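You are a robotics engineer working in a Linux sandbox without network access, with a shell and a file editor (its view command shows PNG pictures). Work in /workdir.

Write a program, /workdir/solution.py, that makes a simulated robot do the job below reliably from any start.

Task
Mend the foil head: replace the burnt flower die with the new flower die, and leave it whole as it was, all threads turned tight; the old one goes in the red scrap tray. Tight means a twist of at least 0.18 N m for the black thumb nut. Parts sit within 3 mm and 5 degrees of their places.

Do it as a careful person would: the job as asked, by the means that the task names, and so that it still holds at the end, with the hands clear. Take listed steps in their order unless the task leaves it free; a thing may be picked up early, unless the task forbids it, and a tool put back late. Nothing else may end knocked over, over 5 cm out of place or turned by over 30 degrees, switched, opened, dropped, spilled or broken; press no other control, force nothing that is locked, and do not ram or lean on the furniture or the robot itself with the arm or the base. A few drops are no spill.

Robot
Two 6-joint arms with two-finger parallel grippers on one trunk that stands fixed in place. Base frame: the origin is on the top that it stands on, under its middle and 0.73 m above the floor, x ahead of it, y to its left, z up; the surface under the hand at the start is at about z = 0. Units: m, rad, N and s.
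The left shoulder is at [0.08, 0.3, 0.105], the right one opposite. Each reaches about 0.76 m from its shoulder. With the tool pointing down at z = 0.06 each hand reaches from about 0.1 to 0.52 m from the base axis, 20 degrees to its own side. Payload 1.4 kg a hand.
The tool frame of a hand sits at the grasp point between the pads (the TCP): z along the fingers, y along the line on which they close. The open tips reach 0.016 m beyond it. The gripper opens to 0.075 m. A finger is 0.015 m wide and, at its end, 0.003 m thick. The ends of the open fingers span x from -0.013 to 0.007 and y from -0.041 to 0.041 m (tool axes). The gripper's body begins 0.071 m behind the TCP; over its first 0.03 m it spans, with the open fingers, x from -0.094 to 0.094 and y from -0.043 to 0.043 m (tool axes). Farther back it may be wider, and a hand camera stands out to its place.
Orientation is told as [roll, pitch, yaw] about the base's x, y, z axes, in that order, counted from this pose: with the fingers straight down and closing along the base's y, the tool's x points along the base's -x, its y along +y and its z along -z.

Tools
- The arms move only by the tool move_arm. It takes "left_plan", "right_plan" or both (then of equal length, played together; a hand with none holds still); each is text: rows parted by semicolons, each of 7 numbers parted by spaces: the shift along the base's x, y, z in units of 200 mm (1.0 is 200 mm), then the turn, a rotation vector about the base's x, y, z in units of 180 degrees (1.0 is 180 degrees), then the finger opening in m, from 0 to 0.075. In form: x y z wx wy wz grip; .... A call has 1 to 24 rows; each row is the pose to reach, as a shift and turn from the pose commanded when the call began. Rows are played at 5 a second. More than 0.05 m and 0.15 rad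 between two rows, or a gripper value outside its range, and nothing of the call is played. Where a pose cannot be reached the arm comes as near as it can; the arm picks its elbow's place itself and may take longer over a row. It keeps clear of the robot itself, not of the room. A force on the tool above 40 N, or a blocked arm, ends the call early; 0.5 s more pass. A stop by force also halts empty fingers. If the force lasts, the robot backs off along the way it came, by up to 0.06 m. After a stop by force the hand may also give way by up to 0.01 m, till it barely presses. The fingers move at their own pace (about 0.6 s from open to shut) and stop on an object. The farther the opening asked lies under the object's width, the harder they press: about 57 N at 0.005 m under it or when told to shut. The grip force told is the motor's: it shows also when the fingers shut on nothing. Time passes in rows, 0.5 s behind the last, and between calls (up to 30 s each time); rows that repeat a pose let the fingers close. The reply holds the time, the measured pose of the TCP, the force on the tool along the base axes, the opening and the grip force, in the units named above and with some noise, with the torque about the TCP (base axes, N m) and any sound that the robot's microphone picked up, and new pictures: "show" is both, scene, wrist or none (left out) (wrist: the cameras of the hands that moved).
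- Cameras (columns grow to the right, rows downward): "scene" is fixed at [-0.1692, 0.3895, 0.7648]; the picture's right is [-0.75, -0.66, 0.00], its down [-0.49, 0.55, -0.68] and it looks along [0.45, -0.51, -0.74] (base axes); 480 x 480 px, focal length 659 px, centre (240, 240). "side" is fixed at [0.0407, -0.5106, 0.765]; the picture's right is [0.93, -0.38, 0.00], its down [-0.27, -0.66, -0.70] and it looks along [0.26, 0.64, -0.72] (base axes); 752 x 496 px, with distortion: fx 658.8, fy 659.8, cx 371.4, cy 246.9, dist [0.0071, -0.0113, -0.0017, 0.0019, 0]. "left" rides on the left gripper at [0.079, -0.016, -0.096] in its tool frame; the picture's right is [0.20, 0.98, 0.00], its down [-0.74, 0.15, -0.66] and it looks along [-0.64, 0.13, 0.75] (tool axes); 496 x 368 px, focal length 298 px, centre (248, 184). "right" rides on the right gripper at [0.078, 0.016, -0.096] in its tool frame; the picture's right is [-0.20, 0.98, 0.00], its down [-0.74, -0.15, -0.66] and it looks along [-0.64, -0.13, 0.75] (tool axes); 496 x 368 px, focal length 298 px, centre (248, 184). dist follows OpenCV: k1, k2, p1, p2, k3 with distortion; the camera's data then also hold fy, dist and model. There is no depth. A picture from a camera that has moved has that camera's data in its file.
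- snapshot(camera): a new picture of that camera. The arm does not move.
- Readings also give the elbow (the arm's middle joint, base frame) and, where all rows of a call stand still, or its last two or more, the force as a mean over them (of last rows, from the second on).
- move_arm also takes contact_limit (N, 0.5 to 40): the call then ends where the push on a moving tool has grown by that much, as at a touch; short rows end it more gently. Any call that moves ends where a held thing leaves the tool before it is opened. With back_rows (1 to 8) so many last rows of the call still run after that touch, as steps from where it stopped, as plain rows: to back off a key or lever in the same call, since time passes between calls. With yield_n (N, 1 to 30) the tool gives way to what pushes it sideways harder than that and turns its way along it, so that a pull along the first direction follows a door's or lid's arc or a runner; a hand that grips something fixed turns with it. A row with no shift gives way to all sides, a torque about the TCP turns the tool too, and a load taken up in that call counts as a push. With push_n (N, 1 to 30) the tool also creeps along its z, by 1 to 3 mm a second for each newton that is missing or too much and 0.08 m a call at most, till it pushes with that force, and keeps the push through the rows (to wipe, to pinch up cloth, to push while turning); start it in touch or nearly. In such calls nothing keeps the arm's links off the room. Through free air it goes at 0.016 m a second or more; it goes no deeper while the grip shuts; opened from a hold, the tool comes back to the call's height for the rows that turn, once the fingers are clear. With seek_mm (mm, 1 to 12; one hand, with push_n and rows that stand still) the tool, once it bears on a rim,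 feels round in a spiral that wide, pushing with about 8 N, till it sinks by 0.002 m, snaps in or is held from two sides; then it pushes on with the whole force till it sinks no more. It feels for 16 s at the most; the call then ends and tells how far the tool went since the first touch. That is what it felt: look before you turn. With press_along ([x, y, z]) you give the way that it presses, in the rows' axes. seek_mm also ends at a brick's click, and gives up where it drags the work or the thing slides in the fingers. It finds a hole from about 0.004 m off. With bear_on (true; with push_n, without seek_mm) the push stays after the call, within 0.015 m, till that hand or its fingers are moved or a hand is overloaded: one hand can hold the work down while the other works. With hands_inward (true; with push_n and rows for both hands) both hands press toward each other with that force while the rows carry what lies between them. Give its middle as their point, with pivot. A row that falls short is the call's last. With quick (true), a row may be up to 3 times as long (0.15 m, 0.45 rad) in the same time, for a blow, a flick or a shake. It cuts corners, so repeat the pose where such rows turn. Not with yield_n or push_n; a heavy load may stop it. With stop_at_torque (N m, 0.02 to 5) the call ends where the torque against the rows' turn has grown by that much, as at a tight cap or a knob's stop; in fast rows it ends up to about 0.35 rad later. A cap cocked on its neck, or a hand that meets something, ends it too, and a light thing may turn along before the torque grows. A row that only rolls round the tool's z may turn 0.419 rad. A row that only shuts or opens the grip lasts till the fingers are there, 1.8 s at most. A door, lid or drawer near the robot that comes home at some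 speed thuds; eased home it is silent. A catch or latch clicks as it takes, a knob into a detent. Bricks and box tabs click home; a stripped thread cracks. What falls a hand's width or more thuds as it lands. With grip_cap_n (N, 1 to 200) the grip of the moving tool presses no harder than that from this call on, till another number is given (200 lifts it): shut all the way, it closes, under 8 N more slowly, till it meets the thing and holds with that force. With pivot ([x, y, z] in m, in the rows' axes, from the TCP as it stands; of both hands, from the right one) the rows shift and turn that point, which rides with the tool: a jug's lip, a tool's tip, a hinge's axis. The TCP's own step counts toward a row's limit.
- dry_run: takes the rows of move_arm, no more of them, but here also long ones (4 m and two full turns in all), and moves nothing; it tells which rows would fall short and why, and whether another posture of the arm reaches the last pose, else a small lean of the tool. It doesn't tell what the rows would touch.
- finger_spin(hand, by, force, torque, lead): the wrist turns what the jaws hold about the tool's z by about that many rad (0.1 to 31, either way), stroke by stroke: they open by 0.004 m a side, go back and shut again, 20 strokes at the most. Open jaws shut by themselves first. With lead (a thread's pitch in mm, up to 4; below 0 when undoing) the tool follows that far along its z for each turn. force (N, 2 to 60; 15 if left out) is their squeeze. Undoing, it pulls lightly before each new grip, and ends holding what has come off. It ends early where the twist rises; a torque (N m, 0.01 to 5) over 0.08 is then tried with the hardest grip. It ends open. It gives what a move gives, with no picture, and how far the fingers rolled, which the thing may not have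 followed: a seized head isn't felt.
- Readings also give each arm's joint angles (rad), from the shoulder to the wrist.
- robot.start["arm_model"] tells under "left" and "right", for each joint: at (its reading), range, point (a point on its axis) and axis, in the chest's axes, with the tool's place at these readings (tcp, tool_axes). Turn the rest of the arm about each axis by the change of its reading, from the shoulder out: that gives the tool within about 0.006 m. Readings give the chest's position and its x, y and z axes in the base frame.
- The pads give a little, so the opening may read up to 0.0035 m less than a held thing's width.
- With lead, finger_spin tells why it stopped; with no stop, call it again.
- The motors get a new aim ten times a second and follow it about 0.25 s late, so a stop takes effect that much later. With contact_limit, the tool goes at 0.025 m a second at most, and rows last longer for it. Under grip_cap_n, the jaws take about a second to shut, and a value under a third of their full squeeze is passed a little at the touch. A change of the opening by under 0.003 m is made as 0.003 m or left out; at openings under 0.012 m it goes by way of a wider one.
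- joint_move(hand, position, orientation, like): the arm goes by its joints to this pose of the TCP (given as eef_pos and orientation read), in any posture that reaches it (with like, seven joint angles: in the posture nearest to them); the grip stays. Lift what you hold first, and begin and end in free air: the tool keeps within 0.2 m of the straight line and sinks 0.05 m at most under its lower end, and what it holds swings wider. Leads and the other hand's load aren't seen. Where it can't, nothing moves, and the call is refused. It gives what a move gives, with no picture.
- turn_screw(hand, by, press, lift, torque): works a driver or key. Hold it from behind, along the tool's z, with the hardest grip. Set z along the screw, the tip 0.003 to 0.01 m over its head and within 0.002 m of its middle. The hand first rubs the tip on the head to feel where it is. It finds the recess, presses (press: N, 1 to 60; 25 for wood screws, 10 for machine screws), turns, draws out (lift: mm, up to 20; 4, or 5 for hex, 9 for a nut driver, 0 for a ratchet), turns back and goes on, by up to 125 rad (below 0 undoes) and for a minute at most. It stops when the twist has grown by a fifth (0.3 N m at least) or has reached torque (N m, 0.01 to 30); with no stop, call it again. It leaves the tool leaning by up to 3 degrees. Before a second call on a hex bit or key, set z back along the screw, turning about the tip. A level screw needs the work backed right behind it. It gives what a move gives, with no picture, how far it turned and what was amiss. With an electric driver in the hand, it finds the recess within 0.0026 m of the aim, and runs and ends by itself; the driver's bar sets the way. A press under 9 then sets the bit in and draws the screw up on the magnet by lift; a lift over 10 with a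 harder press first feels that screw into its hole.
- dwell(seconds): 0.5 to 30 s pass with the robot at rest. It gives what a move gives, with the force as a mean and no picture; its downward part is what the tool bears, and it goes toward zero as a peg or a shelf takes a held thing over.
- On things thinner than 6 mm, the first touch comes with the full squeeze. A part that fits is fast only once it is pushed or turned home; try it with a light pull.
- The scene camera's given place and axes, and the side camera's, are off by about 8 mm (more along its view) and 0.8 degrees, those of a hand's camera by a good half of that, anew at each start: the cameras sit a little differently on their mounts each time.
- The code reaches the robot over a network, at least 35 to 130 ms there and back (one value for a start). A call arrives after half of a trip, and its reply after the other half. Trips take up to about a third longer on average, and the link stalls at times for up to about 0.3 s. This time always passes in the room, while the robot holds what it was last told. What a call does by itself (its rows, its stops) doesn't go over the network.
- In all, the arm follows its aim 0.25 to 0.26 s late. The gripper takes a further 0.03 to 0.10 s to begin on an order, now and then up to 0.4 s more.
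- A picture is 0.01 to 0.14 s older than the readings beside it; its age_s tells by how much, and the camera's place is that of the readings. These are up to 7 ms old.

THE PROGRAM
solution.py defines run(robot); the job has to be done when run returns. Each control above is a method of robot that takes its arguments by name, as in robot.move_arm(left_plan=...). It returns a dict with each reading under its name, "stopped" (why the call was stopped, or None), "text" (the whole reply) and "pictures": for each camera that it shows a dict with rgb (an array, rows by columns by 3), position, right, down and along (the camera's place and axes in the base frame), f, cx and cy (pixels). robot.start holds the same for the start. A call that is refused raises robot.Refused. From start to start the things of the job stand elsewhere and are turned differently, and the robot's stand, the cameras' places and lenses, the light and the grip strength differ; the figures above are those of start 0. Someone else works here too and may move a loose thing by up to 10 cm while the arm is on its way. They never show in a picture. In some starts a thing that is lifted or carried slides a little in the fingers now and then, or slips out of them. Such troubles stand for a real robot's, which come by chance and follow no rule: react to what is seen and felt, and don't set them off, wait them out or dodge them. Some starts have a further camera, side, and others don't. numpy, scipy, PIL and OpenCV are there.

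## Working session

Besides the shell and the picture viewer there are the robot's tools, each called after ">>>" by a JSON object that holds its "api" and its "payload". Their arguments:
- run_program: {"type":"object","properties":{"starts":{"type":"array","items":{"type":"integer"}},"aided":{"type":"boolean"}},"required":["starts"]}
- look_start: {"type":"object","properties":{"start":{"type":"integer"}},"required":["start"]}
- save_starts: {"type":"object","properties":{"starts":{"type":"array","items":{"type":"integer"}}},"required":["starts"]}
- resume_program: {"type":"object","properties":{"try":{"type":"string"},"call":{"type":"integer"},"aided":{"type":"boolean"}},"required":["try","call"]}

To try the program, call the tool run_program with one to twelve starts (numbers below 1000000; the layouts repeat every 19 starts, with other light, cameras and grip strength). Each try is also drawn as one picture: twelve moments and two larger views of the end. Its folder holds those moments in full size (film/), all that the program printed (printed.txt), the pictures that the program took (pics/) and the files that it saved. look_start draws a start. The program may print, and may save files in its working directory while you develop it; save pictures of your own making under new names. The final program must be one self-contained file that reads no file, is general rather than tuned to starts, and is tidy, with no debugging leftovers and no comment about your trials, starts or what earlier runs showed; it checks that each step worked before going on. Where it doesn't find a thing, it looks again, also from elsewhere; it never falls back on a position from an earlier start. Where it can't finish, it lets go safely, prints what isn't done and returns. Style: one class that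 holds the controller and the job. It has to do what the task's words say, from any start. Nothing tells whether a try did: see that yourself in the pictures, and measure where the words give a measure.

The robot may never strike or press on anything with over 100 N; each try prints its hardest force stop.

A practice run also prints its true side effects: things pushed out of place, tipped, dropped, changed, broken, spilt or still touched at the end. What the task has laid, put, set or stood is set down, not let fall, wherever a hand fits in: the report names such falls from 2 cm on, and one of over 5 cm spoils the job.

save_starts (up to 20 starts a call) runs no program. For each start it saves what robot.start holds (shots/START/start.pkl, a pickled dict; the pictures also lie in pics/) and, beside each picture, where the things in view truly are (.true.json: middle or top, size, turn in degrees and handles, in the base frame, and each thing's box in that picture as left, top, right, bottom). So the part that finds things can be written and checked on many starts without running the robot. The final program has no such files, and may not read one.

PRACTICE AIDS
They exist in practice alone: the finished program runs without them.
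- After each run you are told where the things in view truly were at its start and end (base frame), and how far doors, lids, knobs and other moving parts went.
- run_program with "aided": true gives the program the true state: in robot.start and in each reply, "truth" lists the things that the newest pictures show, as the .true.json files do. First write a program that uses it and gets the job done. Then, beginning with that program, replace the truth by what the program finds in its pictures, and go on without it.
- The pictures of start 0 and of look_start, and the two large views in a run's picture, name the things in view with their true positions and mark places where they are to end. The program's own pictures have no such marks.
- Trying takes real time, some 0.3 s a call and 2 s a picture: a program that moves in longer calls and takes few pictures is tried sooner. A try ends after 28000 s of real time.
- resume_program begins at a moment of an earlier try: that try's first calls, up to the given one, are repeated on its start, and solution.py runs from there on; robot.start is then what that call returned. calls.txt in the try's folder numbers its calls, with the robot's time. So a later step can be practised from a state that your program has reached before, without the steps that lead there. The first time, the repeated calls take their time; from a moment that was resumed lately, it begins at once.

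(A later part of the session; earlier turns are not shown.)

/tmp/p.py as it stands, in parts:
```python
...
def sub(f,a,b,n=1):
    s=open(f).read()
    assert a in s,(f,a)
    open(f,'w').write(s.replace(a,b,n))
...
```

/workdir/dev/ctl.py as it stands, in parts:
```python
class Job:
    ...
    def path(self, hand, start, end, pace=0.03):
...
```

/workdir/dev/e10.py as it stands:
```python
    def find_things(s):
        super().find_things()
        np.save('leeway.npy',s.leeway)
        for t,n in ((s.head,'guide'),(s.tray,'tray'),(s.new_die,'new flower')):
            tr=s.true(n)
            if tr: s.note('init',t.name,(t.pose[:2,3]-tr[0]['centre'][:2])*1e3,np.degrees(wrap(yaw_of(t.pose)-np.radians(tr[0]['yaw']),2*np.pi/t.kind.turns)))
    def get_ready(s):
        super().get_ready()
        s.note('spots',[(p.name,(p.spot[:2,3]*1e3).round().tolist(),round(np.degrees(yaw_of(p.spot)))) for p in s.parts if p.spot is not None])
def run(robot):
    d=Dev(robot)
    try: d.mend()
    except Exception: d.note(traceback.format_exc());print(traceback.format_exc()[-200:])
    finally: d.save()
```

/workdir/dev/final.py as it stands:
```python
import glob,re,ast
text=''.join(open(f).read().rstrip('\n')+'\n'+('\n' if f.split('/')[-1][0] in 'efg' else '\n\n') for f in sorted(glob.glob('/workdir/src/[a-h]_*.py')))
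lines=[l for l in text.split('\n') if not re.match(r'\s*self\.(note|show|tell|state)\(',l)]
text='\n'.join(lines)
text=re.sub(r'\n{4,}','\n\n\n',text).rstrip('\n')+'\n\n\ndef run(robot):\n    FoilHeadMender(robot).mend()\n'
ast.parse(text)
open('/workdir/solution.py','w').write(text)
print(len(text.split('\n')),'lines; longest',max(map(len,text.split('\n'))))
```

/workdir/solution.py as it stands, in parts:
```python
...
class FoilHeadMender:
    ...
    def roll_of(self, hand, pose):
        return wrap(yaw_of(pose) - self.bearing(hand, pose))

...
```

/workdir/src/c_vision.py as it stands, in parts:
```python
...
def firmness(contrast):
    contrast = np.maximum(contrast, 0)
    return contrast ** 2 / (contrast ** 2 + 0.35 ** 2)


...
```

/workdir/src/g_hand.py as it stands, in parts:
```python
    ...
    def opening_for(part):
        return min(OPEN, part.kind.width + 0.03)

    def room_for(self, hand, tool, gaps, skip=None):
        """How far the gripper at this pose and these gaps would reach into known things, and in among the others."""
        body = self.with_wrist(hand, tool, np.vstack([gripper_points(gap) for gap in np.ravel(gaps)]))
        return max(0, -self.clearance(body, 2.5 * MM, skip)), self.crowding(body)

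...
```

```bash
cd /workdir && sed -n 330,340p solution.py && sed -n 880,928p solution.py && sed -n 1428,1456p solution.py && cat > dev/unused.py <<'E'
import ast,re,collections
src=open('/workdir/solution.py').read()
t=ast.parse(src)
words=collections.Counter(re.findall(r'[A-Za-z_]\w*',src))
for n in ast.walk(t):
    if isinstance(n,(ast.FunctionDef,ast.ClassDef)) and words[n.name]<2: print('unused def',n.name)
    if isinstance(n,ast.Attribute) and isinstance(n.ctx,ast.Store) and words[n.attr]<2: print('unused attr',n.attr)
    if isinstance(n,ast.keyword) and n.arg and words[n.arg]<2: print('kw once',n.arg,n.value.lineno)
for n in t.body:
    if isinstance(n,(ast.Import,ast.ImportFrom)):
        for a in n.names:
            if words[a.asname or a.name]<2: print('unused import',a.name)
    if isinstance(n,ast.Assign):
        for x in ast.walk(n):
            if isinstance(x,ast.Name) and isinstance(x.ctx,ast.Store) and words[x.id]<2: print('unused const',x.id)
for f in ast.walk(t):
    if isinstance(f,ast.FunctionDef):
        st={x.id for x in ast.walk(f) if isinstance(x,ast.Name) and isinstance(x.ctx,ast.Store)}|{a.arg for a in f.args.args}
        ld={x.id for x in ast.walk(f) if isinstance(x,ast.Name) and isinstance(x.ctx,ast.Load)}
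        for v in st-ld-{'_'}: print('unused local',f.name,v)
E
python3 dev/unused.py; grep -n "truth\|start [0-9]\|trial\|debug" solution.py
```

```text
def in_sight(view, pixels):
    index = np.clip(pixels, 0, view.size - 1).round().astype(int)
    return (pixels > 2).all(-1) & (pixels < view.size - 3).all(-1) & (view.open[index[..., 1], index[..., 0]] > 0)


def visible_edges(view, model, pose, others=(), whole=False):
    """The model's edge points in the base frame, their pixels and their normals in the picture."""
    points, tangents = outline(model, apply(inv(pose), view.pose[:3, 3]))
    points, tangents = apply(pose, points), tangents @ pose[:3, :3].T
    pixels = project(view, points)
            return False
        wrist = pose @ frame(place=(0, 0, -0.2))
        if min(self.radius(hand, pose), self.radius(hand, wrist), norm(pose[:2, 3]), norm(wrist[:2, 3])) > 0.21:
            return True
        above = at_height(command, TRAVEL_HEIGHT)
        way = self.track(hand, at_height(self.read_pose(hand), TRAVEL_HEIGHT), above)[::-5][::-1] + [command]
        text = self.call("dry_run", **self.plan(hand, way))["text"]
        short = re.search(r"fall short: row ([\d, ]+)", text)
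        return not short or max(map(int, re.findall(r"\d+", short[1]))) < len(way) - 1

    @staticmethod
    def rest_pose(hand, yaw=0.0):
        return pointing_down((0.25, SIDE[hand] * 0.33, LOOK_HEIGHT), yaw)

    def park(self, hand):
        if norm(offset(self.believed(hand), self.rest_pose(hand)) * (1, 1, 1, 0.1, 0.1, 0.1)) > 0.03:
            self.travel(hand, self.rest_pose(hand))

    def use(self, hand):
        """Get the other arm out of this one's way."""
        self.park(next(other for other in SIDE if other != hand))
        return hand

    def nearest_hand(self, pose):
        return min(SIDE, key=lambda hand: self.radius(hand, pose))

    # ---- seeing

    def calibrate_camera(self, hand):
        """Find where the hand's camera truly sits from how it sees the fingers."""
        arm = self.arms[hand]
        for yaw in (0, -0.8, 0.8):
            self.move(hand, self.rest_pose(hand, yaw), 0.025)
            picture = self.call("snapshot", camera=hand)["pictures"][hand]
            arm.nominal = inv(self.read_pose(hand)) @ camera_pose(picture)
            model = fingers(self.gap(hand), arm.nominal[:3, 3])
            guesses = scatter(np.eye(4), spread(5, 5, 0, 0), 80)
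            found = search(make_view(picture, arm.nominal), model, guesses, 30, spread(5, 5, 0.3, 0.3))
            arm.mount = inv(found.pose) @ arm.nominal
            if found.match > 0.75:
                return
        raise RuntimeError(f"the {hand} camera does not show its fingers")

    def look(self, camera):
        picture = self.call("snapshot", camera=camera)["pictures"][camera]
        view = make_view(picture, camera_pose(picture))
        if camera in SIDE:
            arm = self.arms[camera]
            view.hand, view.read = camera, view.pose @ inv(arm.nominal)
            self.take_off(self.use(hand), part)
        else:
            self.pick_up(self.use(hand), part)
            self.move(hand, raised(self.believed(hand), 0.016))
        self.sight_hold(hand)
        return hand

    def fetch(self, part, goal):
        """Get a part, upright, into a hand that reaches the goal; by way of the table if need be."""
        for _ in range(7):
            hand, nearest = self.hand_between(part.pose, goal), self.nearest_hand(part.pose)
            if hand and not part.flipped and (part.where == "head" or self.lies_flat(part.pose)):
                return self.grip(hand, part)
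            if part.flipped and self.lies_flat(part.pose) and self.suits_turning(nearest, part.pose, 0.02):
                self.turn_over(self.use(nearest), part)
            elif part.flipped:
                self.lay_down(self.grip(nearest, part))
            else:
                self.lay_down(self.grip(hand or nearest, part), hand or self.nearest_hand(goal))
        raise RuntimeError(f"the {part.name} cannot be got into the right hand")

    # ---- turning the guide over

    @staticmethod
    def page_turn(middle):
        """From the grasp at the guide's middle: tool poses that raise one end, swing the other through, and lower it."""
        lever, angles = GUIDE.half[0] + END_GRIP, np.linspace(0, 1, 17)
        up, down = ([middle @ frame(turn((0, -side * 0.57 * angle, 0)),
                                    (side * (lever * np.cos(angle) - GUIDE.half[0]), 0, -lever * np.sin(angle)))
unused def run
unused def __init__
kw once default 539
kw once dtype 425
kw once repeat 614
kw once initial 843
kw once stop_at_torque 1622
unused local screw_down stroke
```

```bash
cd /workdir/src && cat ../dev/p.py && grep -n "stroke" h_main.py g_hand.py | head; grep -n "options.append((abs(self.roll_of(hand, tool))" *.py; grep -n "edge = firmness" *.py
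```

```text
import re
def sub(f,a,b,n=1):
    s=open(f).read()
    assert a in s,(f,a)
    open(f,'w').write(s.replace(a,b,n))
def cut(f,start,end,new=''):
    s=open(f).read()
    i=s.index(start);j=s.index(end,i)
    open(f,'w').write(s[:i]+new+s[j:])
g_hand.py:449:        for stroke in range(26):
g_hand.py:162:            options.append((abs(self.roll_of(hand, tool)) + np.dot(self.room_for(hand, tool, self.opening_for(arm.held)), (100, 30)), i, tool))
c_vision.py:130:            edge = firmness(norm(view.du * cos + view.dv * sin, axis=-1) - 1.5 * norm(view.du * sin - view.dv * cos, axis=-1))
```

```bash
cd /workdir/src && grep -n "{stroke\|stroke}" *.py; sed -n 445,462p g_hand.py; python3 - <<'E'
import sys; sys.path.insert(0,'../dev')
from p import *
sub('g_hand.py',"""            options.append((abs(self.roll_of(hand, tool)) + np.dot(self.room_for(hand, tool, self.opening_for(arm.held)), (100, 30)), i, tool))
""","""            lift, crowding = self.room_for(hand, tool, self.opening_for(arm.held))
            options.append((abs(self.roll_of(hand, tool)) + 100 * lift + 30 * crowding, i, tool))
""")
sub('c_vision.py',"""            edge = firmness(norm(view.du * cos + view.dv * sin, axis=-1) - 1.5 * norm(view.du * sin - view.dv * cos, axis=-1))
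            edge = cv2.GaussianBlur(edge, (0, 0), 1.2)
""","""            across, along = norm(view.du * cos + view.dv * sin, axis=-1), norm(view.du * sin - view.dv * cos, axis=-1)
            edge = cv2.GaussianBlur(firmness(across - 1.5 * along), (0, 0), 1.2)
""")
sub('g_hand.py',"for stroke in range(26)","for _ in range(26)")
E
cd .. && python3 dev/final.py && python3 dev/unused.py && cp solution.py dev/final_v2.py
```

```text
    def screw_down(self, hand, nut):
        """Run the gripped nut down its stud and turn it tight."""
        seat = self.seat_of(nut)
        for stroke in range(26):
            stopped = not self.roll_over_nut(hand, nut, -STROKE, -2 * MM, stop_at_torque=0.2)
            nut.pose = at_height(seat, max(nut.pose[2, 3] - (not stopped) * STROKE / np.pi * PITCH, seat[2, 3]))
            if stopped or nut.pose[2, 3] <= seat[2, 3]:
                first = self.tighten(hand, nut)
                if first > TWIST_AIM or first > 0.1 and max(first, self.tighten(hand, nut)) > TWIST_LEAST:
                    self.set_grip(hand, NUT_OPENING)
                    return
            self.grip_anew(hand, nut, STROKE)
        raise RuntimeError(f"the {nut.name} does not get tight")

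    def tighten(self, hand, nut):
        """Turn the nut on in small steps; gives the twist that it took, beyond the wrist's own friction."""
        def twist_at(roll):
1764 lines; longest 125
unused def run
unused def __init__
kw once default 539
kw once dtype 425
kw once repeat 614
kw once initial 843
kw once stop_at_torque 1623
```

>>> {"api": "run_program", "payload": {"starts": [124,125,126,127,128,129,130,131,132,133,134,135]}}

```text
start 124: the program ran to its end; ended at 1607 s after 592 calls; force stops 0; side effects: none; picture: runs/041_start124/film.png
truly, at the start (base frame, m): new flower die middle [0.208, -0.187, 0.016], turned 3.0 degrees; black die frame middle [0.26, 0.02, 0.029], turned -90.0 degrees; silver foil guide middle [0.26, 0.02, 0.04], turned -90.0 degrees; black thumb nut middle [0.26, 0.084, 0.055], turned -90.0 degrees; black thumb nut middle [0.26, -0.044, 0.055], turned -90.0 degrees; burnt flower die middle [0.26, 0.02, 0.032], turned -90.0 degrees; scrap top [0.253, 0.255, 0.004], turned -74.0 degrees; red scrap tray middle [0.253, 0.255, 0.015], turned -74.0 degrees; foil head leaflet middle [0.562, 0.152, 0.133], turned -92.0 degrees; white mouth seal middle [0.3, -0.545, 0.006], turned 90.0 degrees; orange shoulder ring middle [0.205, -0.565, 0.007], turned 90.0 degrees; silvered glass liner middle [0.315, -0.64, 0.078], turned 90.0 degrees; black liner cushion middle [0.205, -0.655, 0.01], turned 90.0 degrees
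truly, at the end (base frame, m): new flower die middle [0.26, 0.02, 0.032], turned 90.0 degrees; black die frame middle [0.26, 0.02, 0.029], turned -90.0 degrees; silver foil guide middle [0.26, 0.02, 0.04], turned -90.0 degrees; black thumb nut middle [0.26, 0.084, 0.055], turned -4.0 degrees; black thumb nut middle [0.26, -0.044, 0.055], turned -34.0 degrees; burnt flower die middle [0.251, 0.257, 0.02], turned 16.0 degrees; scrap top [0.253, 0.255, 0.004], turned -74.0 degrees; red scrap tray middle [0.253, 0.255, 0.015], turned -74.0 degrees; white mouth seal middle [0.3, -0.545, 0.006], turned 90.0 degrees; orange shoulder ring middle [0.205, -0.565, 0.007], turned 90.0 degrees; silvered glass liner middle [0.315, -0.64, 0.078], turned 90.0 degrees; foil head leaflet middle [0.562, 0.152, 0.133], turned -92.0 degrees; black liner cushion middle [0.205, -0.655, 0.01], turned 90.0 degrees
Done: the head is whole with the new die, both nuts are tight, and the burnt die is in the tray.

start 125: the program ran to its end; ended at 1642 s after 603 calls; force stops 0; side effects: none; picture: runs/041_start125/film.png
truly, at the start (base frame, m): new flower die middle [0.316, -0.271, 0.016], turned -102.0 degrees; black die frame middle [0.31, 0.02, 0.029], turned -90.0 degrees; silver foil guide middle [0.31, 0.02, 0.04], turned -90.0 degrees; black thumb nut middle [0.31, 0.084, 0.055], turned -90.0 degrees; black thumb nut middle [0.31, -0.044, 0.055], turned -90.0 degrees; burnt flower die middle [0.31, 0.02, 0.032], turned -90.0 degrees; scrap top [0.332, 0.27, 0.004], turned -69.0 degrees; red scrap tray middle [0.332, 0.27, 0.015], turned -69.0 degrees; foil head leaflet middle [0.535, 0.132, 0.133], turned -88.0 degrees; orange shoulder ring middle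 [0.255, -0.565, 0.007], turned 90.0 degrees
truly, at the end (base frame, m): new flower die middle [0.31, 0.02, 0.032], turned 0.0 degrees; black die frame middle [0.31, 0.02, 0.029], turned -90.0 degrees; silver foil guide middle [0.31, 0.021, 0.04], turned -90.0 degrees; black thumb nut middle [0.31, 0.084, 0.055], turned -14.0 degrees; black thumb nut middle [0.31, -0.044, 0.055], turned -11.0 degrees; burnt flower die middle [0.334, 0.273, 0.02], turned 17.0 degrees; scrap top [0.332, 0.27, 0.004], turned -69.0 degrees; red scrap tray middle [0.332, 0.27, 0.015], turned -69.0 degrees; orange shoulder ring middle [0.255, -0.565, 0.007], turned 90.0 degrees; white mouth seal middle [0.35, -0.545, 0.006], turned 90.0 degrees; foil head leaflet middle [0.535, 0.132, 0.133], turned -88.0 degrees
Done: the head is whole with the new die, both nuts are tight, and the burnt die is in the tray.

start 126: the program ran to its end; ended at 1625 s after 585 calls; force stops 0; side effects: none; picture: runs/041_start126/film.png
truly, at the start (base frame, m): new flower die middle [0.402, 0.008, 0.016], turned -39.0 degrees; black die frame middle [0.26, -0.08, 0.029], turned -90.0 degrees; silver foil guide middle [0.26, -0.08, 0.04], turned -90.0 degrees; black thumb nut middle [0.26, -0.016, 0.055], turned -90.0 degrees; black thumb nut middle [0.26, -0.144, 0.055], turned -90.0 degrees; burnt flower die middle [0.26, -0.08, 0.032], turned -90.0 degrees; scrap top [0.148, 0.152, 0.004], turned -125.0 degrees; foil head leaflet middle [0.561, -0.05, 0.133], turned -89.0 degrees; red scrap tray middle [0.148, 0.152, 0.015], turned -125.0 degrees; white mouth seal middle [0.3, -0.645, 0.006], turned 90.0 degrees; orange shoulder ring middle [0.205, -0.665, 0.007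], turned 90.0 degrees
truly, at the end (base frame, m): new flower die middle [0.26, -0.08, 0.032], turned -90.0 degrees; black die frame middle [0.26, -0.08, 0.029], turned -90.0 degrees; silver foil guide middle [0.26, -0.081, 0.04], turned -90.0 degrees; black thumb nut middle [0.26, -0.016, 0.055], turned -34.0 degrees; black thumb nut middle [0.26, -0.144, 0.055], turned -31.0 degrees; burnt flower die middle [0.148, 0.15, 0.02], turned -36.0 degrees; scrap top [0.148, 0.152, 0.004], turned -125.0 degrees; red scrap tray middle [0.148, 0.152, 0.015], turned -125.0 degrees; white mouth seal middle [0.3, -0.645, 0.006], turned 90.0 degrees; orange shoulder ring middle [0.205, -0.665, 0.007], turned 90.0 degrees; foil head leaflet middle [0.562, -0.05, 0.133], turned -89.0 degrees; silvered glass liner middle [0.315, -0.74, 0.078], turned 90.0 degrees
Done: the head is whole with the new die, both nuts are tight, and the burnt die is in the tray.

start 127: the program ran to its end; ended at 1626 s after 609 calls; force stops 0; side effects: none; picture: runs/041_start127/film.png
truly, at the start (base frame, m): new flower die middle [0.163, 0.147, 0.016], turned -36.0 degrees; black die frame middle [0.31, 0.07, 0.029], turned -90.0 degrees; silver foil guide middle [0.31, 0.07, 0.04], turned -90.0 degrees; black thumb nut middle [0.31, 0.134, 0.055], turned -90.0 degrees; black thumb nut middle [0.31, 0.006, 0.055], turned -90.0 degrees; burnt flower die middle [0.31, 0.07, 0.032], turned -90.0 degrees; scrap top [0.241, 0.268, 0.004], turned -65.0 degrees; red scrap tray middle [0.241, 0.268, 0.015], turned -65.0 degrees; foil head leaflet middle [0.485, 0.066, 0.133], turned -90.0 degrees; orange shoulder ring middle [0.255, -0.515, 0.007], turned 90.0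 degrees; silvered glass liner middle [0.365, -0.59, 0.078], turned 90.0 degrees; black liner cushion middle [0.255, -0.605, 0.01], turned 90.0 degrees
truly, at the end (base frame, m): new flower die middle [0.31, 0.07, 0.032], turned 0.0 degrees; black die frame middle [0.31, 0.07, 0.029], turned -90.0 degrees; silver foil guide middle [0.31, 0.07, 0.04], turned -90.0 degrees; black thumb nut middle [0.31, 0.134, 0.055], turned 25.0 degrees; black thumb nut middle [0.31, 0.006, 0.055], turned -167.0 degrees; burnt flower die middle [0.239, 0.267, 0.02], turned 25.0 degrees; scrap top [0.241, 0.268, 0.004], turned -65.0 degrees; red scrap tray middle [0.241, 0.268, 0.015], turned -65.0 degrees; orange shoulder ring middle [0.255, -0.515, 0.007], turned 90.0 degrees; white mouth seal middle [0.35, -0.495, 0.006], turned 90.0 degrees; silvered glass liner middle [0.365, -0.59, 0.078], turned 90.0 degrees; foil head leaflet middle [0.485, 0.066, 0.133], turned -90.0 degrees
Done: the head is whole with the new die, both nuts are tight, and the burnt die is in the tray.

start 128: the program ran to its end; ended at 1625 s after 591 calls; force stops 0; side effects: none; picture: runs/041_start128/film.png
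truly, at the start (base frame, m): new flower die middle [0.25, -0.29, 0.016], turned -31.0 degrees; black die frame middle [0.26, -0.13, 0.029], turned -90.0 degrees; silver foil guide middle [0.26, -0.13, 0.04], turned -90.0 degrees; black thumb nut middle [0.26, -0.066, 0.055], turned -90.0 degrees; black thumb nut middle [0.26, -0.194, 0.055], turned -90.0 degrees; burnt flower die middle [0.26, -0.13, 0.032], turned -90.0 degrees; scrap top [0.315, 0.071, 0.004], turned -56.0 degrees; red scrap tray middle [0.315, 0.071, 0.015], turned -56.0 degrees; foil head leaflet middle [0.564, -0.03, 0.133], turned -91.0 degrees; white mouth seal middle [0.3, -0.695, 0.006], turned 90.0 degrees
truly, at the end (base frame, m): new flower die middle [0.26, -0.13, 0.032], turned 0.0 degrees; black die frame middle [0.26, -0.13, 0.029], turned -90.0 degrees; silver foil guide middle [0.26, -0.131, 0.04], turned -90.0 degrees; black thumb nut middle [0.26, -0.066, 0.055], turned -36.0 degrees; black thumb nut middle [0.26, -0.194, 0.055], turned -29.0 degrees; burnt flower die middle [0.314, 0.073, 0.02], turned 34.0 degrees; scrap top [0.315, 0.071, 0.004], turned -56.0 degrees; red scrap tray middle [0.315, 0.071, 0.015], turned -56.0 degrees; white mouth seal middle [0.3, -0.695, 0.006], turned 90.0 degrees; orange shoulder ring middle [0.205, -0.715, 0.007], turned 90.0 degrees; foil head leaflet middle [0.564, -0.03, 0.133], turned -91.0 degrees
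Done: the head is whole with the new die, both nuts are tight, and the burnt die is in the tray.

start 129: the program ran to its end; ended at 1638 s after 618 calls; force stops 0; side effects: none; picture: runs/041_start129/film.png
truly, at the start (base frame, m): new flower die middle [0.136, -0.128, 0.016], turned 165.0 degrees; black die frame middle [0.31, 0.02, 0.029], turned -90.0 degrees; silver foil guide middle [0.31, 0.02, 0.04], turned -90.0 degrees; black thumb nut middle [0.31, 0.084, 0.055], turned -90.0 degrees; black thumb nut middle [0.31, -0.044, 0.055], turned -90.0 degrees; burnt flower die middle [0.31, 0.02, 0.032], turned -90.0 degrees; scrap top [0.176, 0.199, 0.004], turned -99.0 degrees; red scrap tray middle [0.176, 0.199, 0.015], turned -99.0 degrees; foil head leaflet middle [0.5, -0.001, 0.133], turned -90.0 degrees; orange shoulder ring middle [0.255, -0.565, 0.007], turned 90.0 degrees; silvered glass liner middle [0.365, -0.64, 0.078], turned 90.0 degrees; black liner cushion middle [0.255, -0.655, 0.01], turned 90.0 degrees
truly, at the end (base frame, m): new flower die middle [0.31, 0.02, 0.032], turned 180.0 degrees; black die frame middle [0.31, 0.02, 0.029], turned -90.0 degrees; silver foil guide middle [0.31, 0.021, 0.04], turned -90.0 degrees; black thumb nut middle [0.31, 0.084, 0.055], turned -24.0 degrees; black thumb nut middle [0.31, -0.044, 0.055], turned -11.0 degrees; burnt flower die middle [0.173, 0.198, 0.02], turned -10.0 degrees; scrap top [0.175, 0.197, 0.004], turned -99.0 degrees; red scrap tray middle [0.175, 0.197, 0.015], turned -99.0 degrees; orange shoulder ring middle [0.255, -0.565, 0.007], turned 90.0 degrees; white mouth seal middle [0.35, -0.545, 0.006], turned 90.0 degrees; silvered glass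 liner middle [0.365, -0.64, 0.078], turned 90.0 degrees; black liner cushion middle [0.255, -0.655, 0.01], turned 90.0 degrees; foil head leaflet middle [0.5, -0.001, 0.133], turned -90.0 degrees
Done: the head is whole with the new die, both nuts are tight, and the burnt die is in the tray.

start 130: the program ran to its end; ended at 1702 s after 642 calls; force stops 0; side effects: none; picture: runs/041_start130/film.png
truly, at the start (base frame, m): new flower die middle [0.216, -0.17, 0.016], turned -11.0 degrees; black die frame middle [0.26, 0.02, 0.029], turned -90.0 degrees; silver foil guide middle [0.26, 0.02, 0.04], turned -90.0 degrees; black thumb nut middle [0.26, 0.084, 0.055], turned -90.0 degrees; black thumb nut middle [0.26, -0.044, 0.055], turned -90.0 degrees; burnt flower die middle [0.26, 0.02, 0.032], turned -90.0 degrees; scrap top [0.162, -0.027, 0.004], turned 91.0 degrees; foil head leaflet middle [0.51, 0.099, 0.133], turned -101.0 degrees; white mouth seal middle [0.3, -0.545, 0.006], turned 90.0 degrees; silvered glass liner middle [0.315, -0.64, 0.078], turned 90.0 degrees; red scrap tray middle [0.162, -0.027, 0.015], turned 91.0 degrees; black liner cushion middle [0.205, -0.655, 0.01], turned 90.0 degrees
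truly, at the end (base frame, m): new flower die middle [0.26, 0.02, 0.032], turned 0.0 degrees; black die frame middle [0.26, 0.02, 0.029], turned -90.0 degrees; silver foil guide middle [0.26, 0.02, 0.04], turned -90.0 degrees; black thumb nut middle [0.26, 0.084, 0.055], turned -26.0 degrees; black thumb nut middle [0.26, -0.044, 0.055], turned -12.0 degrees; burnt flower die middle [0.165, -0.026, 0.02], turned -89.0 degrees; scrap top [0.162, -0.027, 0.004], turned 91.0 degrees; white mouth seal middle [0.3, -0.545, 0.006], turned 90.0 degrees; silvered glass liner middle [0.315, -0.64, 0.078], turned 90.0 degrees; foil head leaflet middle [0.51, 0.099, 0.133], turned -101.0 degrees; red scrap tray middle [0.162, -0.027, 0.015], turned 91.0 degrees; black liner cushion middle [0.205, -0.655, 0.01], turned 90.0 degrees
Mishap: the foil guide slipped out of the fingers.
Done: the head is whole with the new die, both nuts are tight, and the burnt die is in the tray.

start 131: the program ran to its end; ended at 1585 s after 612 calls; force stops 0; side effects: none; picture: runs/041_start131/film.png
truly, at the start (base frame, m): new flower die middle [0.198, -0.213, 0.016], turned -85.0 degrees; black die frame middle [0.26, -0.03, 0.029], turned -90.0 degrees; silver foil guide middle [0.26, -0.03, 0.04], turned -90.0 degrees; black thumb nut middle [0.26, 0.034, 0.055], turned -90.0 degrees; black thumb nut middle [0.26, -0.094, 0.055], turned -90.0 degrees; burnt flower die middle [0.26, -0.03, 0.032], turned -90.0 degrees; scrap top [0.269, 0.221, 0.004], turned -85.0 degrees; red scrap tray middle [0.269, 0.221, 0.015], turned -85.0 degrees; white mouth seal middle [0.3, -0.595, 0.006], turned 90.0 degrees; foil head leaflet middle [0.489, -0.03, 0.133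], turned -105.0 degrees; orange shoulder ring middle [0.205, -0.615, 0.007], turned 90.0 degrees; black liner cushion middle [0.205, -0.705, 0.01], turned 90.0 degrees
truly, at the end (base frame, m): new flower die middle [0.26, -0.03, 0.032], turned 0.0 degrees; black die frame middle [0.26, -0.03, 0.029], turned -90.0 degrees; silver foil guide middle [0.26, -0.03, 0.04], turned -90.0 degrees; black thumb nut middle [0.26, 0.034, 0.055], turned -25.0 degrees; black thumb nut middle [0.26, -0.094, 0.055], turned -27.0 degrees; burnt flower die middle [0.266, 0.223, 0.02], turned 5.0 degrees; scrap top [0.269, 0.221, 0.004], turned -85.0 degrees; red scrap tray middle [0.269, 0.221, 0.015], turned -85.0 degrees; orange shoulder ring middle [0.205, -0.615, 0.007], turned 90.0 degrees; foil head leaflet middle [0.489, -0.03, 0.133], turned -105.0 degrees; black liner cushion middle [0.205, -0.705, 0.01], turned 90.0 degrees
Done: the head is whole with the new die, both nuts are tight, and the burnt die is in the tray.

start 132: the program ran to its end; ended at 1033 s after 374 calls; force stops 0; side effects: none; picture: runs/041_start132/film.png
truly, at the start (base frame, m): new flower die middle [0.33, -0.122, 0.016], turned 37.0 degrees; black die frame middle [0.26, 0.02, 0.029], turned -90.0 degrees; silver foil guide middle [0.26, 0.02, 0.04], turned -90.0 degrees; black thumb nut middle [0.26, 0.084, 0.055], turned -90.0 degrees; black thumb nut middle [0.26, -0.044, 0.055], turned -90.0 degrees; burnt flower die middle [0.26, 0.02, 0.032], turned -90.0 degrees; scrap top [0.133, 0.163, 0.004], turned -122.0 degrees; white mouth seal middle [0.3, -0.545, 0.006], turned 90.0 degrees; foil head leaflet middle [0.504, -0.093, 0.133], turned -98.0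 degrees; orange shoulder ring middle [0.205, -0.565, 0.007], turned 90.0 degrees; red scrap tray middle [0.133, 0.163, 0.015], turned -122.0 degrees; silvered glass liner middle [0.315, -0.64, 0.078], turned 90.0 degrees; black liner cushion middle [0.205, -0.655, 0.01], turned 90.0 degrees
truly, at the end (base frame, m): new flower die middle [0.26, 0.02, 0.032], turned 90.0 degrees; black die frame middle [0.156, -0.072, 0.005], turned -90.0 degrees; silver foil guide middle [0.337, 0.184, 0.006], turned -60.0 degrees; black thumb nut middle [0.394, 0.261, 0.011], turned -26.0 degrees; black thumb nut middle [0.256, -0.136, 0.011], turned -89.0 degrees; burnt flower die middle [0.132, 0.162, 0.02], turned -33.0 degrees; scrap top [0.132, 0.163, 0.004], turned -122.0 degrees; red scrap tray middle [0.132, 0.163, 0.015], turned -122.0 degrees; white mouth seal middle [0.3, -0.545, 0.006], turned 90.0 degrees; orange shoulder ring middle [0.205, -0.565, 0.007], turned 90.0 degrees; silvered glass liner middle [0.315, -0.64, 0.078], turned 90.0 degrees; foil head leaflet middle [0.504, -0.093, 0.133], turned -98.0 degrees; black liner cushion middle [0.205, -0.655, 0.01], turned 90.0 degrees
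Mishap: the left hand did not get to where it was sent.
Mishap: the left hand did not get to where it was sent.
Mishap: the left hand did not get to where it was sent.
Mishap: the left hand did not get to where it was sent.
Mishap: the left hand did not get to where it was sent.
Mishap: the left hand did not get to where it was sent.
Mishap: the left hand did not get to where it was sent.
Given up, as the left hand did not get to where it was sent. Not done: fitting the die frame; fitting the foil guide; fitting the first thumb nut; fitting the second thumb nut.

start 133: the program ran to its end; ended at 1678 s after 602 calls; force stops 0; side effects: none; picture: runs/041_start133/film.png
truly, at the start (base frame, m): new flower die middle [0.29, -0.158, 0.016], turned -148.0 degrees; black die frame middle [0.31, 0.02, 0.029], turned -90.0 degrees; silver foil guide middle [0.31, 0.02, 0.04], turned -90.0 degrees; black thumb nut middle [0.31, 0.084, 0.055], turned -90.0 degrees; black thumb nut middle [0.31, -0.044, 0.055], turned -90.0 degrees; burnt flower die middle [0.31, 0.02, 0.032], turned -90.0 degrees; scrap top [0.27, 0.242, 0.004], turned -113.0 degrees; red scrap tray middle [0.27, 0.242, 0.015], turned -113.0 degrees; foil head leaflet middle [0.531, 0.109, 0.133], turned -82.0 degrees; black liner cushion middle [0.255, -0.655, 0.01], turned 90.0 degrees
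truly, at the end (base frame, m): new flower die middle [0.31, 0.02, 0.032], turned -90.0 degrees; black die frame middle [0.31, 0.02, 0.029], turned -90.0 degrees; silver foil guide middle [0.31, 0.02, 0.04], turned -90.0 degrees; black thumb nut middle [0.31, 0.084, 0.055], turned -18.0 degrees; black thumb nut middle [0.31, -0.044, 0.055], turned -40.0 degrees; burnt flower die middle [0.268, 0.242, 0.02], turned -23.0 degrees; scrap top [0.27, 0.242, 0.004], turned -113.0 degrees; red scrap tray middle [0.27, 0.242, 0.015], turned -113.0 degrees; white mouth seal middle [0.35, -0.545, 0.006], turned 90.0 degrees; orange shoulder ring middle [0.255, -0.565, 0.007], turned 90.0 degrees; silvered glass liner middle [0.365, -0.64, 0.078], turned 90.0 degrees; foil head leaflet middle [0.531, 0.109, 0.133], turned -82.0 degrees
Done: the head is whole with the new die, both nuts are tight, and the burnt die is in the tray.

start 134: the program ran to its end; ended at 1600 s after 601 calls; force stops 0; side effects: none; picture: runs/041_start134/film.png
truly, at the start (base frame, m): new flower die middle [0.217, -0.127, 0.016], turned 119.0 degrees; black die frame middle [0.31, -0.03, 0.029], turned -90.0 degrees; silver foil guide middle [0.31, -0.03, 0.04], turned -90.0 degrees; black thumb nut middle [0.31, 0.034, 0.055], turned -90.0 degrees; black thumb nut middle [0.31, -0.094, 0.055], turned -90.0 degrees; burnt flower die middle [0.31, -0.03, 0.032], turned -90.0 degrees; scrap top [0.202, 0.156, 0.004], turned -54.0 degrees; red scrap tray middle [0.202, 0.156, 0.015], turned -54.0 degrees; foil head leaflet middle [0.559, -0.083, 0.133], turned -91.0 degrees; orange shoulder ring middle [0.255, -0.615, 0.007], turned 90.0 degrees; silvered glass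 liner middle [0.365, -0.69, 0.078], turned 90.0 degrees; black liner cushion middle [0.255, -0.705, 0.01], turned 90.0 degrees
truly, at the end (base frame, m): new flower die middle [0.31, -0.03, 0.032], turned 180.0 degrees; black die frame middle [0.31, -0.03, 0.029], turned -90.0 degrees; silver foil guide middle [0.31, -0.03, 0.04], turned -90.0 degrees; black thumb nut middle [0.31, 0.034, 0.055], turned -38.0 degrees; black thumb nut middle [0.31, -0.094, 0.055], turned 5.0 degrees; burnt flower die middle [0.203, 0.154, 0.02], turned -55.0 degrees; scrap top [0.202, 0.156, 0.004], turned -54.0 degrees; red scrap tray middle [0.202, 0.156, 0.015], turned -54.0 degrees; white mouth seal middle [0.35, -0.595, 0.006], turned 90.0 degrees; silvered glass liner middle [0.365, -0.69, 0.078], turned 90.0 degrees; foil head leaflet middle [0.559, -0.083, 0.133], turned -91.0 degrees; black liner cushion middle [0.255, -0.705, 0.01], turned 90.0 degrees
Done: the head is whole with the new die, both nuts are tight, and the burnt die is in the tray.

start 135: the program did not end by itself; ended at 68 s after 31 calls; force stops 0; side effects: none; picture: runs/041_start135/film.png
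truly, at the start (base frame, m): new flower die middle [0.174, -0.173, 0.016], turned -73.0 degrees; black die frame middle [0.31, -0.08, 0.029], turned -90.0 degrees; silver foil guide middle [0.31, -0.08, 0.04], turned -90.0 degrees; black thumb nut middle [0.31, -0.016, 0.055], turned -90.0 degrees; black thumb nut middle [0.31, -0.144, 0.055], turned -90.0 degrees; burnt flower die middle [0.31, -0.08, 0.032], turned -90.0 degrees; scrap top [0.167, 0.102, 0.004], turned -86.0 degrees; foil head leaflet middle [0.545, -0.065, 0.133], turned -91.0 degrees; red scrap tray middle [0.167, 0.102, 0.015], turned -86.0 degrees; white mouth seal middle [0.35, -0.645, 0.006], turned 90.0 degrees; orange shoulder ring middle [0.255, -0.665, 0.007], turned 90.0 degrees
truly, at the end (base frame, m): new flower die middle [0.174, -0.173, 0.016], turned -73.0 degrees; black die frame middle [0.31, -0.08, 0.029], turned -90.0 degrees; silver foil guide middle [0.31, -0.08, 0.04], turned -90.0 degrees; black thumb nut middle [0.31, -0.016, 0.055], turned -90.0 degrees; black thumb nut middle [0.31, -0.144, 0.055], turned -90.0 degrees; burnt flower die middle [0.31, -0.08, 0.032], turned -90.0 degrees; scrap top [0.167, 0.102, 0.004], turned -86.0 degrees; red scrap tray middle [0.167, 0.102, 0.015], turned -86.0 degrees; foil head leaflet middle [0.545, -0.065, 0.133], turned -91.0 degrees
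```

```bash
cd /workdir/runs && ls 041_start135 041_start132; cat 041_start135/printed.txt; cut -c1-220 041_start135/calls.txt | tail -12; echo; cut -c1-260 041_start132/calls.txt | tail -50
```

```text
041_start132:
calls.txt
film
film.png
pics
printed.txt
solution.py

041_start135:
calls.txt
film
film.png
pics
printed.txt
solution.py
20 45.1 s snapshot
21 49.1 s move_arm
22 52.8 s move_arm
23 52.9 s snapshot
24 56.5 s move_arm
25 56.6 s snapshot
26 59.9 s move_arm
27 60.0 s snapshot
28 64.0 s move_arm
29 64.1 s snapshot
30 67.6 s move_arm
31 67.7 s snapshot

325 888.1 s move_arm
326 889.5 s move_arm
327 891.5 s move_arm
328 891.8 s snapshot
329 897.7 s move_arm
330 901.7 s move_arm
331 902.1 s dry_run
332 903.5 s move_arm
333 909.3 s move_arm
334 911.9 s move_arm
335 913.5 s move_arm
336 919.2 s move_arm
337 921.6 s move_arm
338 923.0 s move_arm
339 923.3 s dry_run
340 929.2 s move_arm
341 931.2 s move_arm
342 932.8 s move_arm
343 938.8 s move_arm
344 941.2 s move_arm
345 941.5 s dry_run
346 947.5 s move_arm
347 949.5 s move_arm
348 951.1 s move_arm
349 957.1 s move_arm
350 959.5 s move_arm
351 959.9 s dry_run
352 965.7 s move_arm
353 967.7 s move_arm
354 969.3 s move_arm
355 975.4 s move_arm
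356 977.8 s move_arm
357 978.1 s dry_run
358 984.1 s move_arm
359 986.1 s move_arm
360 987.7 s move_arm
361 993.5 s move_arm
362 995.9 s move_arm
363 996.2 s dry_run
364 1002.3 s move_arm
365 1004.3 s move_arm
366 1006.1 s move_arm
367 1012.0 s move_arm
368 1014.4 s move_arm
369 1014.8 s dry_run
370 1020.5 s move_arm
371 1022.8 s move_arm
372 1024.4 s move_arm
373 1030.1 s move_arm
374 1032.5 s move_arm
```

View /workdir/runs/041_start132/film.png

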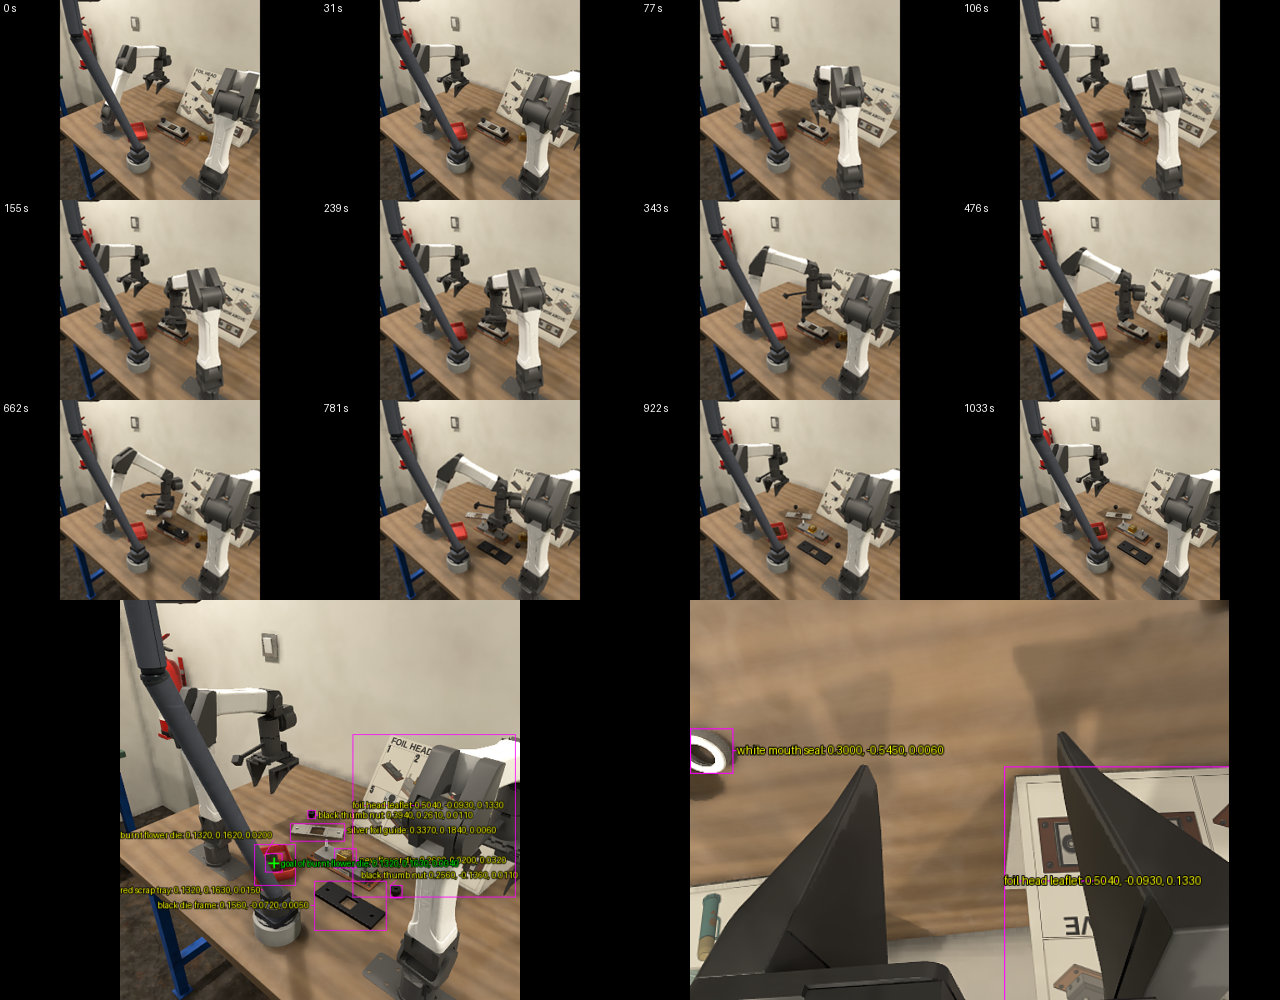

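```bash
cd /workdir/runs; ls -la --time-style=full-iso 041_start135 041_start134 041_start132; ls 041_start135/pics | head -50; free -m; nproc; dmesg 2>/dev/null | tail -5; cat /sys/fs/cgroup/memory.max /sys/fs/cgroup/memory.events 2>/dev/null
```

```text
041_start132:
total 1216
drwxr-xr-x   4 agent agent    4096 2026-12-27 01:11:53.266212850 +0000 .
drwxr-xr-x 161 agent agent    4096 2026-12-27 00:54:00.690173648 +0000 ..
-rw-r--r--   1 agent agent    7699 1970-01-01 00:00:00.000000000 +0000 calls.txt
drwxr-xr-x   2 agent agent    4096 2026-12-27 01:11:53.214212848 +0000 film
-rw-r--r--   1 agent agent 1119054 1970-01-01 00:00:00.000000000 +0000 film.png
drwxr-xr-x   2 agent agent    4096 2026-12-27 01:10:59.006210867 +0000 pics
-rw-r--r--   1 agent agent     569 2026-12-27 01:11:37.438212271 +0000 printed.txt
-rw-r--r--   1 agent agent   93191 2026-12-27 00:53:46.529402984 +0000 solution.py

041_start134:
total 1252
drwxr-xr-x   4 agent agent    4096 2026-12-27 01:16:08.714222186 +0000 .
drwxr-xr-x 161 agent agent    4096 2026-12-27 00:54:00.690173648 +0000 ..
-rw-r--r--   1 agent agent   12668 1970-01-01 00:00:00.000000000 +0000 calls.txt
drwxr-xr-x   2 agent agent    4096 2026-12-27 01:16:08.666222184 +0000 film
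-rw-r--r--   1 agent agent 1139468 1970-01-01 00:00:00.000000000 +0000 film.png
drwxr-xr-x   2 agent agent   12288 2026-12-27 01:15:47.018221393 +0000 pics
-rw-r--r--   1 agent agent      97 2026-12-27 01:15:47.210221400 +0000 printed.txt
-rw-r--r--   1 agent agent   93191 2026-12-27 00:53:36.968207494 +0000 solution.py

041_start135:
total 1340
drwxr-xr-x   4 agent agent    4096 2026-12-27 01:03:17.562194001 +0000 .
drwxr-xr-x 161 agent agent    4096 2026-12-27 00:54:00.690173648 +0000 ..
-rw-r--r--   1 agent agent     577 1970-01-01 00:00:00.000000000 +0000 calls.txt
drwxr-xr-x   2 agent agent    4096 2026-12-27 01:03:17.198193988 +0000 film
-rw-r--r--   1 agent agent 1256534 1970-01-01 00:00:00.000000000 +0000 film.png
drwxr-xr-x   2 agent agent    4096 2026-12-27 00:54:07.696608542 +0000 pics
-rw-r--r--   1 agent agent       0 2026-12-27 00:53:37.401074428 +0000 printed.txt
-rw-r--r--   1 agent agent   93191 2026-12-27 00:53:37.083186907 +0000 solution.py
000_left.json
000_left.png
000_right.json
000_right.png
000_scene.json
000_scene.png
000_side.json
000_side.png
002_left.json
002_left.png
008_right.json
008_right.png
013_scene.json
013_scene.png
014_side.json
014_side.png
016_left.json
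016_left.png
019_left.json
019_left.png
021_left.json
021_left.png
024_left.json
024_left.png
026_left.json
026_left.png
030_right.json
030_right.png
033_right.json
033_right.png
035_right.json
035_right.png
038_right.json
038_right.png
040_right.json
040_right.png
               total        used        free      shared  buff/cache   available
Mem:            3984         393        3216          13         626        3590
Swap:              0           0           0
2
```

```bash
cd /workdir && cat mk.sh; ls dev; cat dev/hooks.py; cat dev/e12.py 2>/dev/null | head -30
```

```text
#!/bin/bash
cd /workdir && cat src/[a-h]_*.py dev/hooks.py dev/e10.py $( [ -n "$1" ] && echo dev/$1.py ) > solution.py && python3 -c "import ast;ast.parse(open('solution.py').read())"; python3 -m pyflakes solution.py 2>/dev/null | head
again.py
base.py
case.py
case2.py
col.py
col2.py
ctl.py
det.py
diecol.py
e1.py
e10.py
e11.py
e12.py
e13.py
e14.py
e15.py
e16.py
e16base.py
e17.py
e18.py
e2.py
e3.py
e4.py
e5.py
e6.py
e7.py
e8.py
e9.py
ev.sh
final.py
final_v1.py
final_v2.py
finger.pkl
fitfinger.py
headfits.pkl
headfits.py
hooks.py
kin.py
leaf.py
lee.py
lib.py
loop.sh
mm.py
mont.py
nutfit.py
ov.py
p.py
plot.py
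replay.py
shapes.py
unused.py
vis.py
zoom.py


# ======== development hooks
import pickle, traceback, time as _time
MD=np.array([1e3,1e3,1e3,57.3,57.3,57.3])
def draw(view,items,sc=2,gamma=.7):
    im=cv2.resize((255*(view.rgb/255.)**gamma).astype(np.uint8),None,fx=sc,fy=sc,interpolation=cv2.INTER_CUBIC)
    for j,(m,T) in enumerate(items):
        _,uv,_=visible_edges(view,m,T,[it for i,it in enumerate(items) if i!=j])
        for u,v in (uv+.5)*sc-.5: cv2.circle(im,(int(round(u*4)),int(round(v*4))),3,[(0,255,0),(255,0,255),(0,255,255)][j%3],-1,cv2.LINE_AA,2)
    return im
class Dev(FoilHeadMender):
    def __init__(s,robot):
        s.log=[('start',{},robot.start)];s.out=open('notes.txt','w');s.views={};s.last={};s.nshow=0;super().__init__(robot)
    def call(s,control,**k):
        o=super().call(control,**k);s.log.append((control,k,o))
        if control not in('snapshot','dry_run'):
            h=k.get('hand') or ('left' if 'left_plan' in k else 'right')
            extra=[l for l in o['text'].split('\n') if not l.startswith(('left_','right_','chest','t:','stops so far','stopped')) and 'joints allow' not in l]
            if extra or o['stopped']: s.note('  !',control,h,o['stopped'],extra)
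        return o
    def look(s,*a,**k):
        v=super().look(*a,**k);s.views[len(s.log)-1]=(v.pose,getattr(v,'tool',None),np.packbits(v.open));return v
    def note(s,*a):
        def f(x):
            if isinstance(x,np.ndarray): return '['+' '.join('%.1f'%v for v in x.ravel())+']'
            return '%.3g'%x if isinstance(x,(float,np.floating)) else str(x)
        print(len(s.log)-1,*map(f,a),file=s.out,flush=True)
    def state(s,h,tag=''):
        r=s.reading;T=s.believed(h)
        s.note(tag,h,'t',int(r['t']),T[:3,3]*1e3,'yaw',np.degrees(yaw_of(T)),'tilt',np.degrees(T[:2,2]),'F',np.array(r[h+'_wrist_force']),'gap',r[h+'_finger_gap']*1e3,r[h+'_finger_force'])
    def show(s,view,items):
        n=len(s.log)-1;s.nshow=s.nshow+1 if s.last.get('show')==n else 0;s.last['show']=n
        cv2.imwrite('v%03d%s.jpg'%(n,'abcdefghijklmnopqrstuvwxyz'[s.nshow%26] if s.nshow else ''),draw(view,items)[...,::-1])
    def true(s,name):
        for n,k,o in s.log[::-1]:
            l=[t for t in o.get('truth') or [] if name in t['name'] and 'centre' in t]
            if l: return l
        return []
    def tell(s,part):
        name={'new die':'new flower','burnt die':'burnt','first thumb nut':'thumb nut','second thumb nut':'thumb nut'}.get(part.name,part.name)
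        s.note('   truth',[(t['centre'],t['yaw'],t['tilt']) for t in s.true(name)])
    def examine(s,thing,near,views):
        T=[s.head,s.tray,*s.parts];n=len(s.log)-1
        name={'new die':'new flower','burnt die':'burnt','first thumb nut':'thumb nut','second thumb nut':'thumb nut'}.get(thing.name,thing.name)
        tr=[t for c,k,o in s.log[-8:] for t in o.get('truth') or [] if name in t['name'] and 'centre' in t]
        pickle.dump(dict(things=[(t.pose,t.where) for t in T],which=[t is thing for t in T].index(True),near=near,leeway=s.leeway,truth=tr,
            views=[(v.rgb,v.pose,v.focal,v.centre,v.open,v.hand,v.tool,v.read) for v in views]),open('case%03d.pkl'%n,'wb'))
        return super().examine(thing,near,views)
    def save(s):
        pickle.dump(s.log,open('log.pkl','wb'));pickle.dump(s.views,open('views.pkl','wb'))
def run(robot):
    d=Dev(robot)
    import io,contextlib
    buf=io.StringIO()
    try:
        with contextlib.redirect_stdout(buf): d.mend()
        print(buf.getvalue().replace('Mishap: the','').replace('\n',' ')[:200].split(': the head is')[0])
    except Exception: d.note(traceback.format_exc());print(traceback.format_exc()[-200:])
    finally: d.save()
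```

```bash
cd /workdir && cat dev/e10.py dev/e12.py; sed -i 's/    finally: d.save()/    finally:\n        import resource;d.note("peak MB",resource.getrusage(resource.RUSAGE_SELF).ru_maxrss\/\/1024);d.save()/' dev/hooks.py && ./mk.sh e12 && tail -30 solution.py
```

```text
    def find_things(s):
        super().find_things()
        np.save('leeway.npy',s.leeway)
        for t,n in ((s.head,'guide'),(s.tray,'tray'),(s.new_die,'new flower')):
            tr=s.true(n)
            if tr: s.note('init',t.name,(t.pose[:2,3]-tr[0]['centre'][:2])*1e3,np.degrees(wrap(yaw_of(t.pose)-np.radians(tr[0]['yaw']),2*np.pi/t.kind.turns)))
    def get_ready(s):
        super().get_ready()
        s.note('spots',[(p.name,(p.spot[:2,3]*1e3).round().tolist(),round(np.degrees(yaw_of(p.spot)))) for p in s.parts if p.spot is not None])
def run(robot):
    d=Dev(robot)
    try: d.mend()
    except Exception: d.note(traceback.format_exc());print(traceback.format_exc()[-200:])
    finally: d.save()
def run(robot):
    d=Dev(robot)
    import io,contextlib
    buf=io.StringIO()
    try:
        with contextlib.redirect_stdout(buf): d.mend()
        print(buf.getvalue().replace('Mishap: the','').replace('\n',' ')[:200].split(': the head is')[0])
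    except Exception: d.note(traceback.format_exc());print(traceback.format_exc()[-200:])
    finally: d.save()
        name={'new die':'new flower','burnt die':'burnt','first thumb nut':'thumb nut','second thumb nut':'thumb nut'}.get(thing.name,thing.name)
        tr=[t for c,k,o in s.log[-8:] for t in o.get('truth') or [] if name in t['name'] and 'centre' in t]
        pickle.dump(dict(things=[(t.pose,t.where) for t in T],which=[t is thing for t in T].index(True),near=near,leeway=s.leeway,truth=tr,
            views=[(v.rgb,v.pose,v.focal,v.centre,v.open,v.hand,v.tool,v.read) for v in views]),open('case%03d.pkl'%n,'wb'))
        return super().examine(thing,near,views)
    def save(s):
        pickle.dump(s.log,open('log.pkl','wb'));pickle.dump(s.views,open('views.pkl','wb'))
    def find_things(s):
        super().find_things()
        np.save('leeway.npy',s.leeway)
        for t,n in ((s.head,'guide'),(s.tray,'tray'),(s.new_die,'new flower')):
            tr=s.true(n)
            if tr: s.note('init',t.name,(t.pose[:2,3]-tr[0]['centre'][:2])*1e3,np.degrees(wrap(yaw_of(t.pose)-np.radians(tr[0]['yaw']),2*np.pi/t.kind.turns)))
    def get_ready(s):
        super().get_ready()
        s.note('spots',[(p.name,(p.spot[:2,3]*1e3).round().tolist(),round(np.degrees(yaw_of(p.spot)))) for p in s.parts if p.spot is not None])
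def run(robot):
    d=Dev(robot)
    try: d.mend()
    except Exception: d.note(traceback.format_exc());print(traceback.format_exc()[-200:])
    finally: d.save()
def run(robot):
    d=Dev(robot)
    import io,contextlib
    buf=io.StringIO()
    try:
        with contextlib.redirect_stdout(buf): d.mend()
        print(buf.getvalue().replace('Mishap: the','').replace('\n',' ')[:200].split(': the head is')[0])
    except Exception: d.note(traceback.format_exc());print(traceback.format_exc()[-200:])
    finally: d.save()
```

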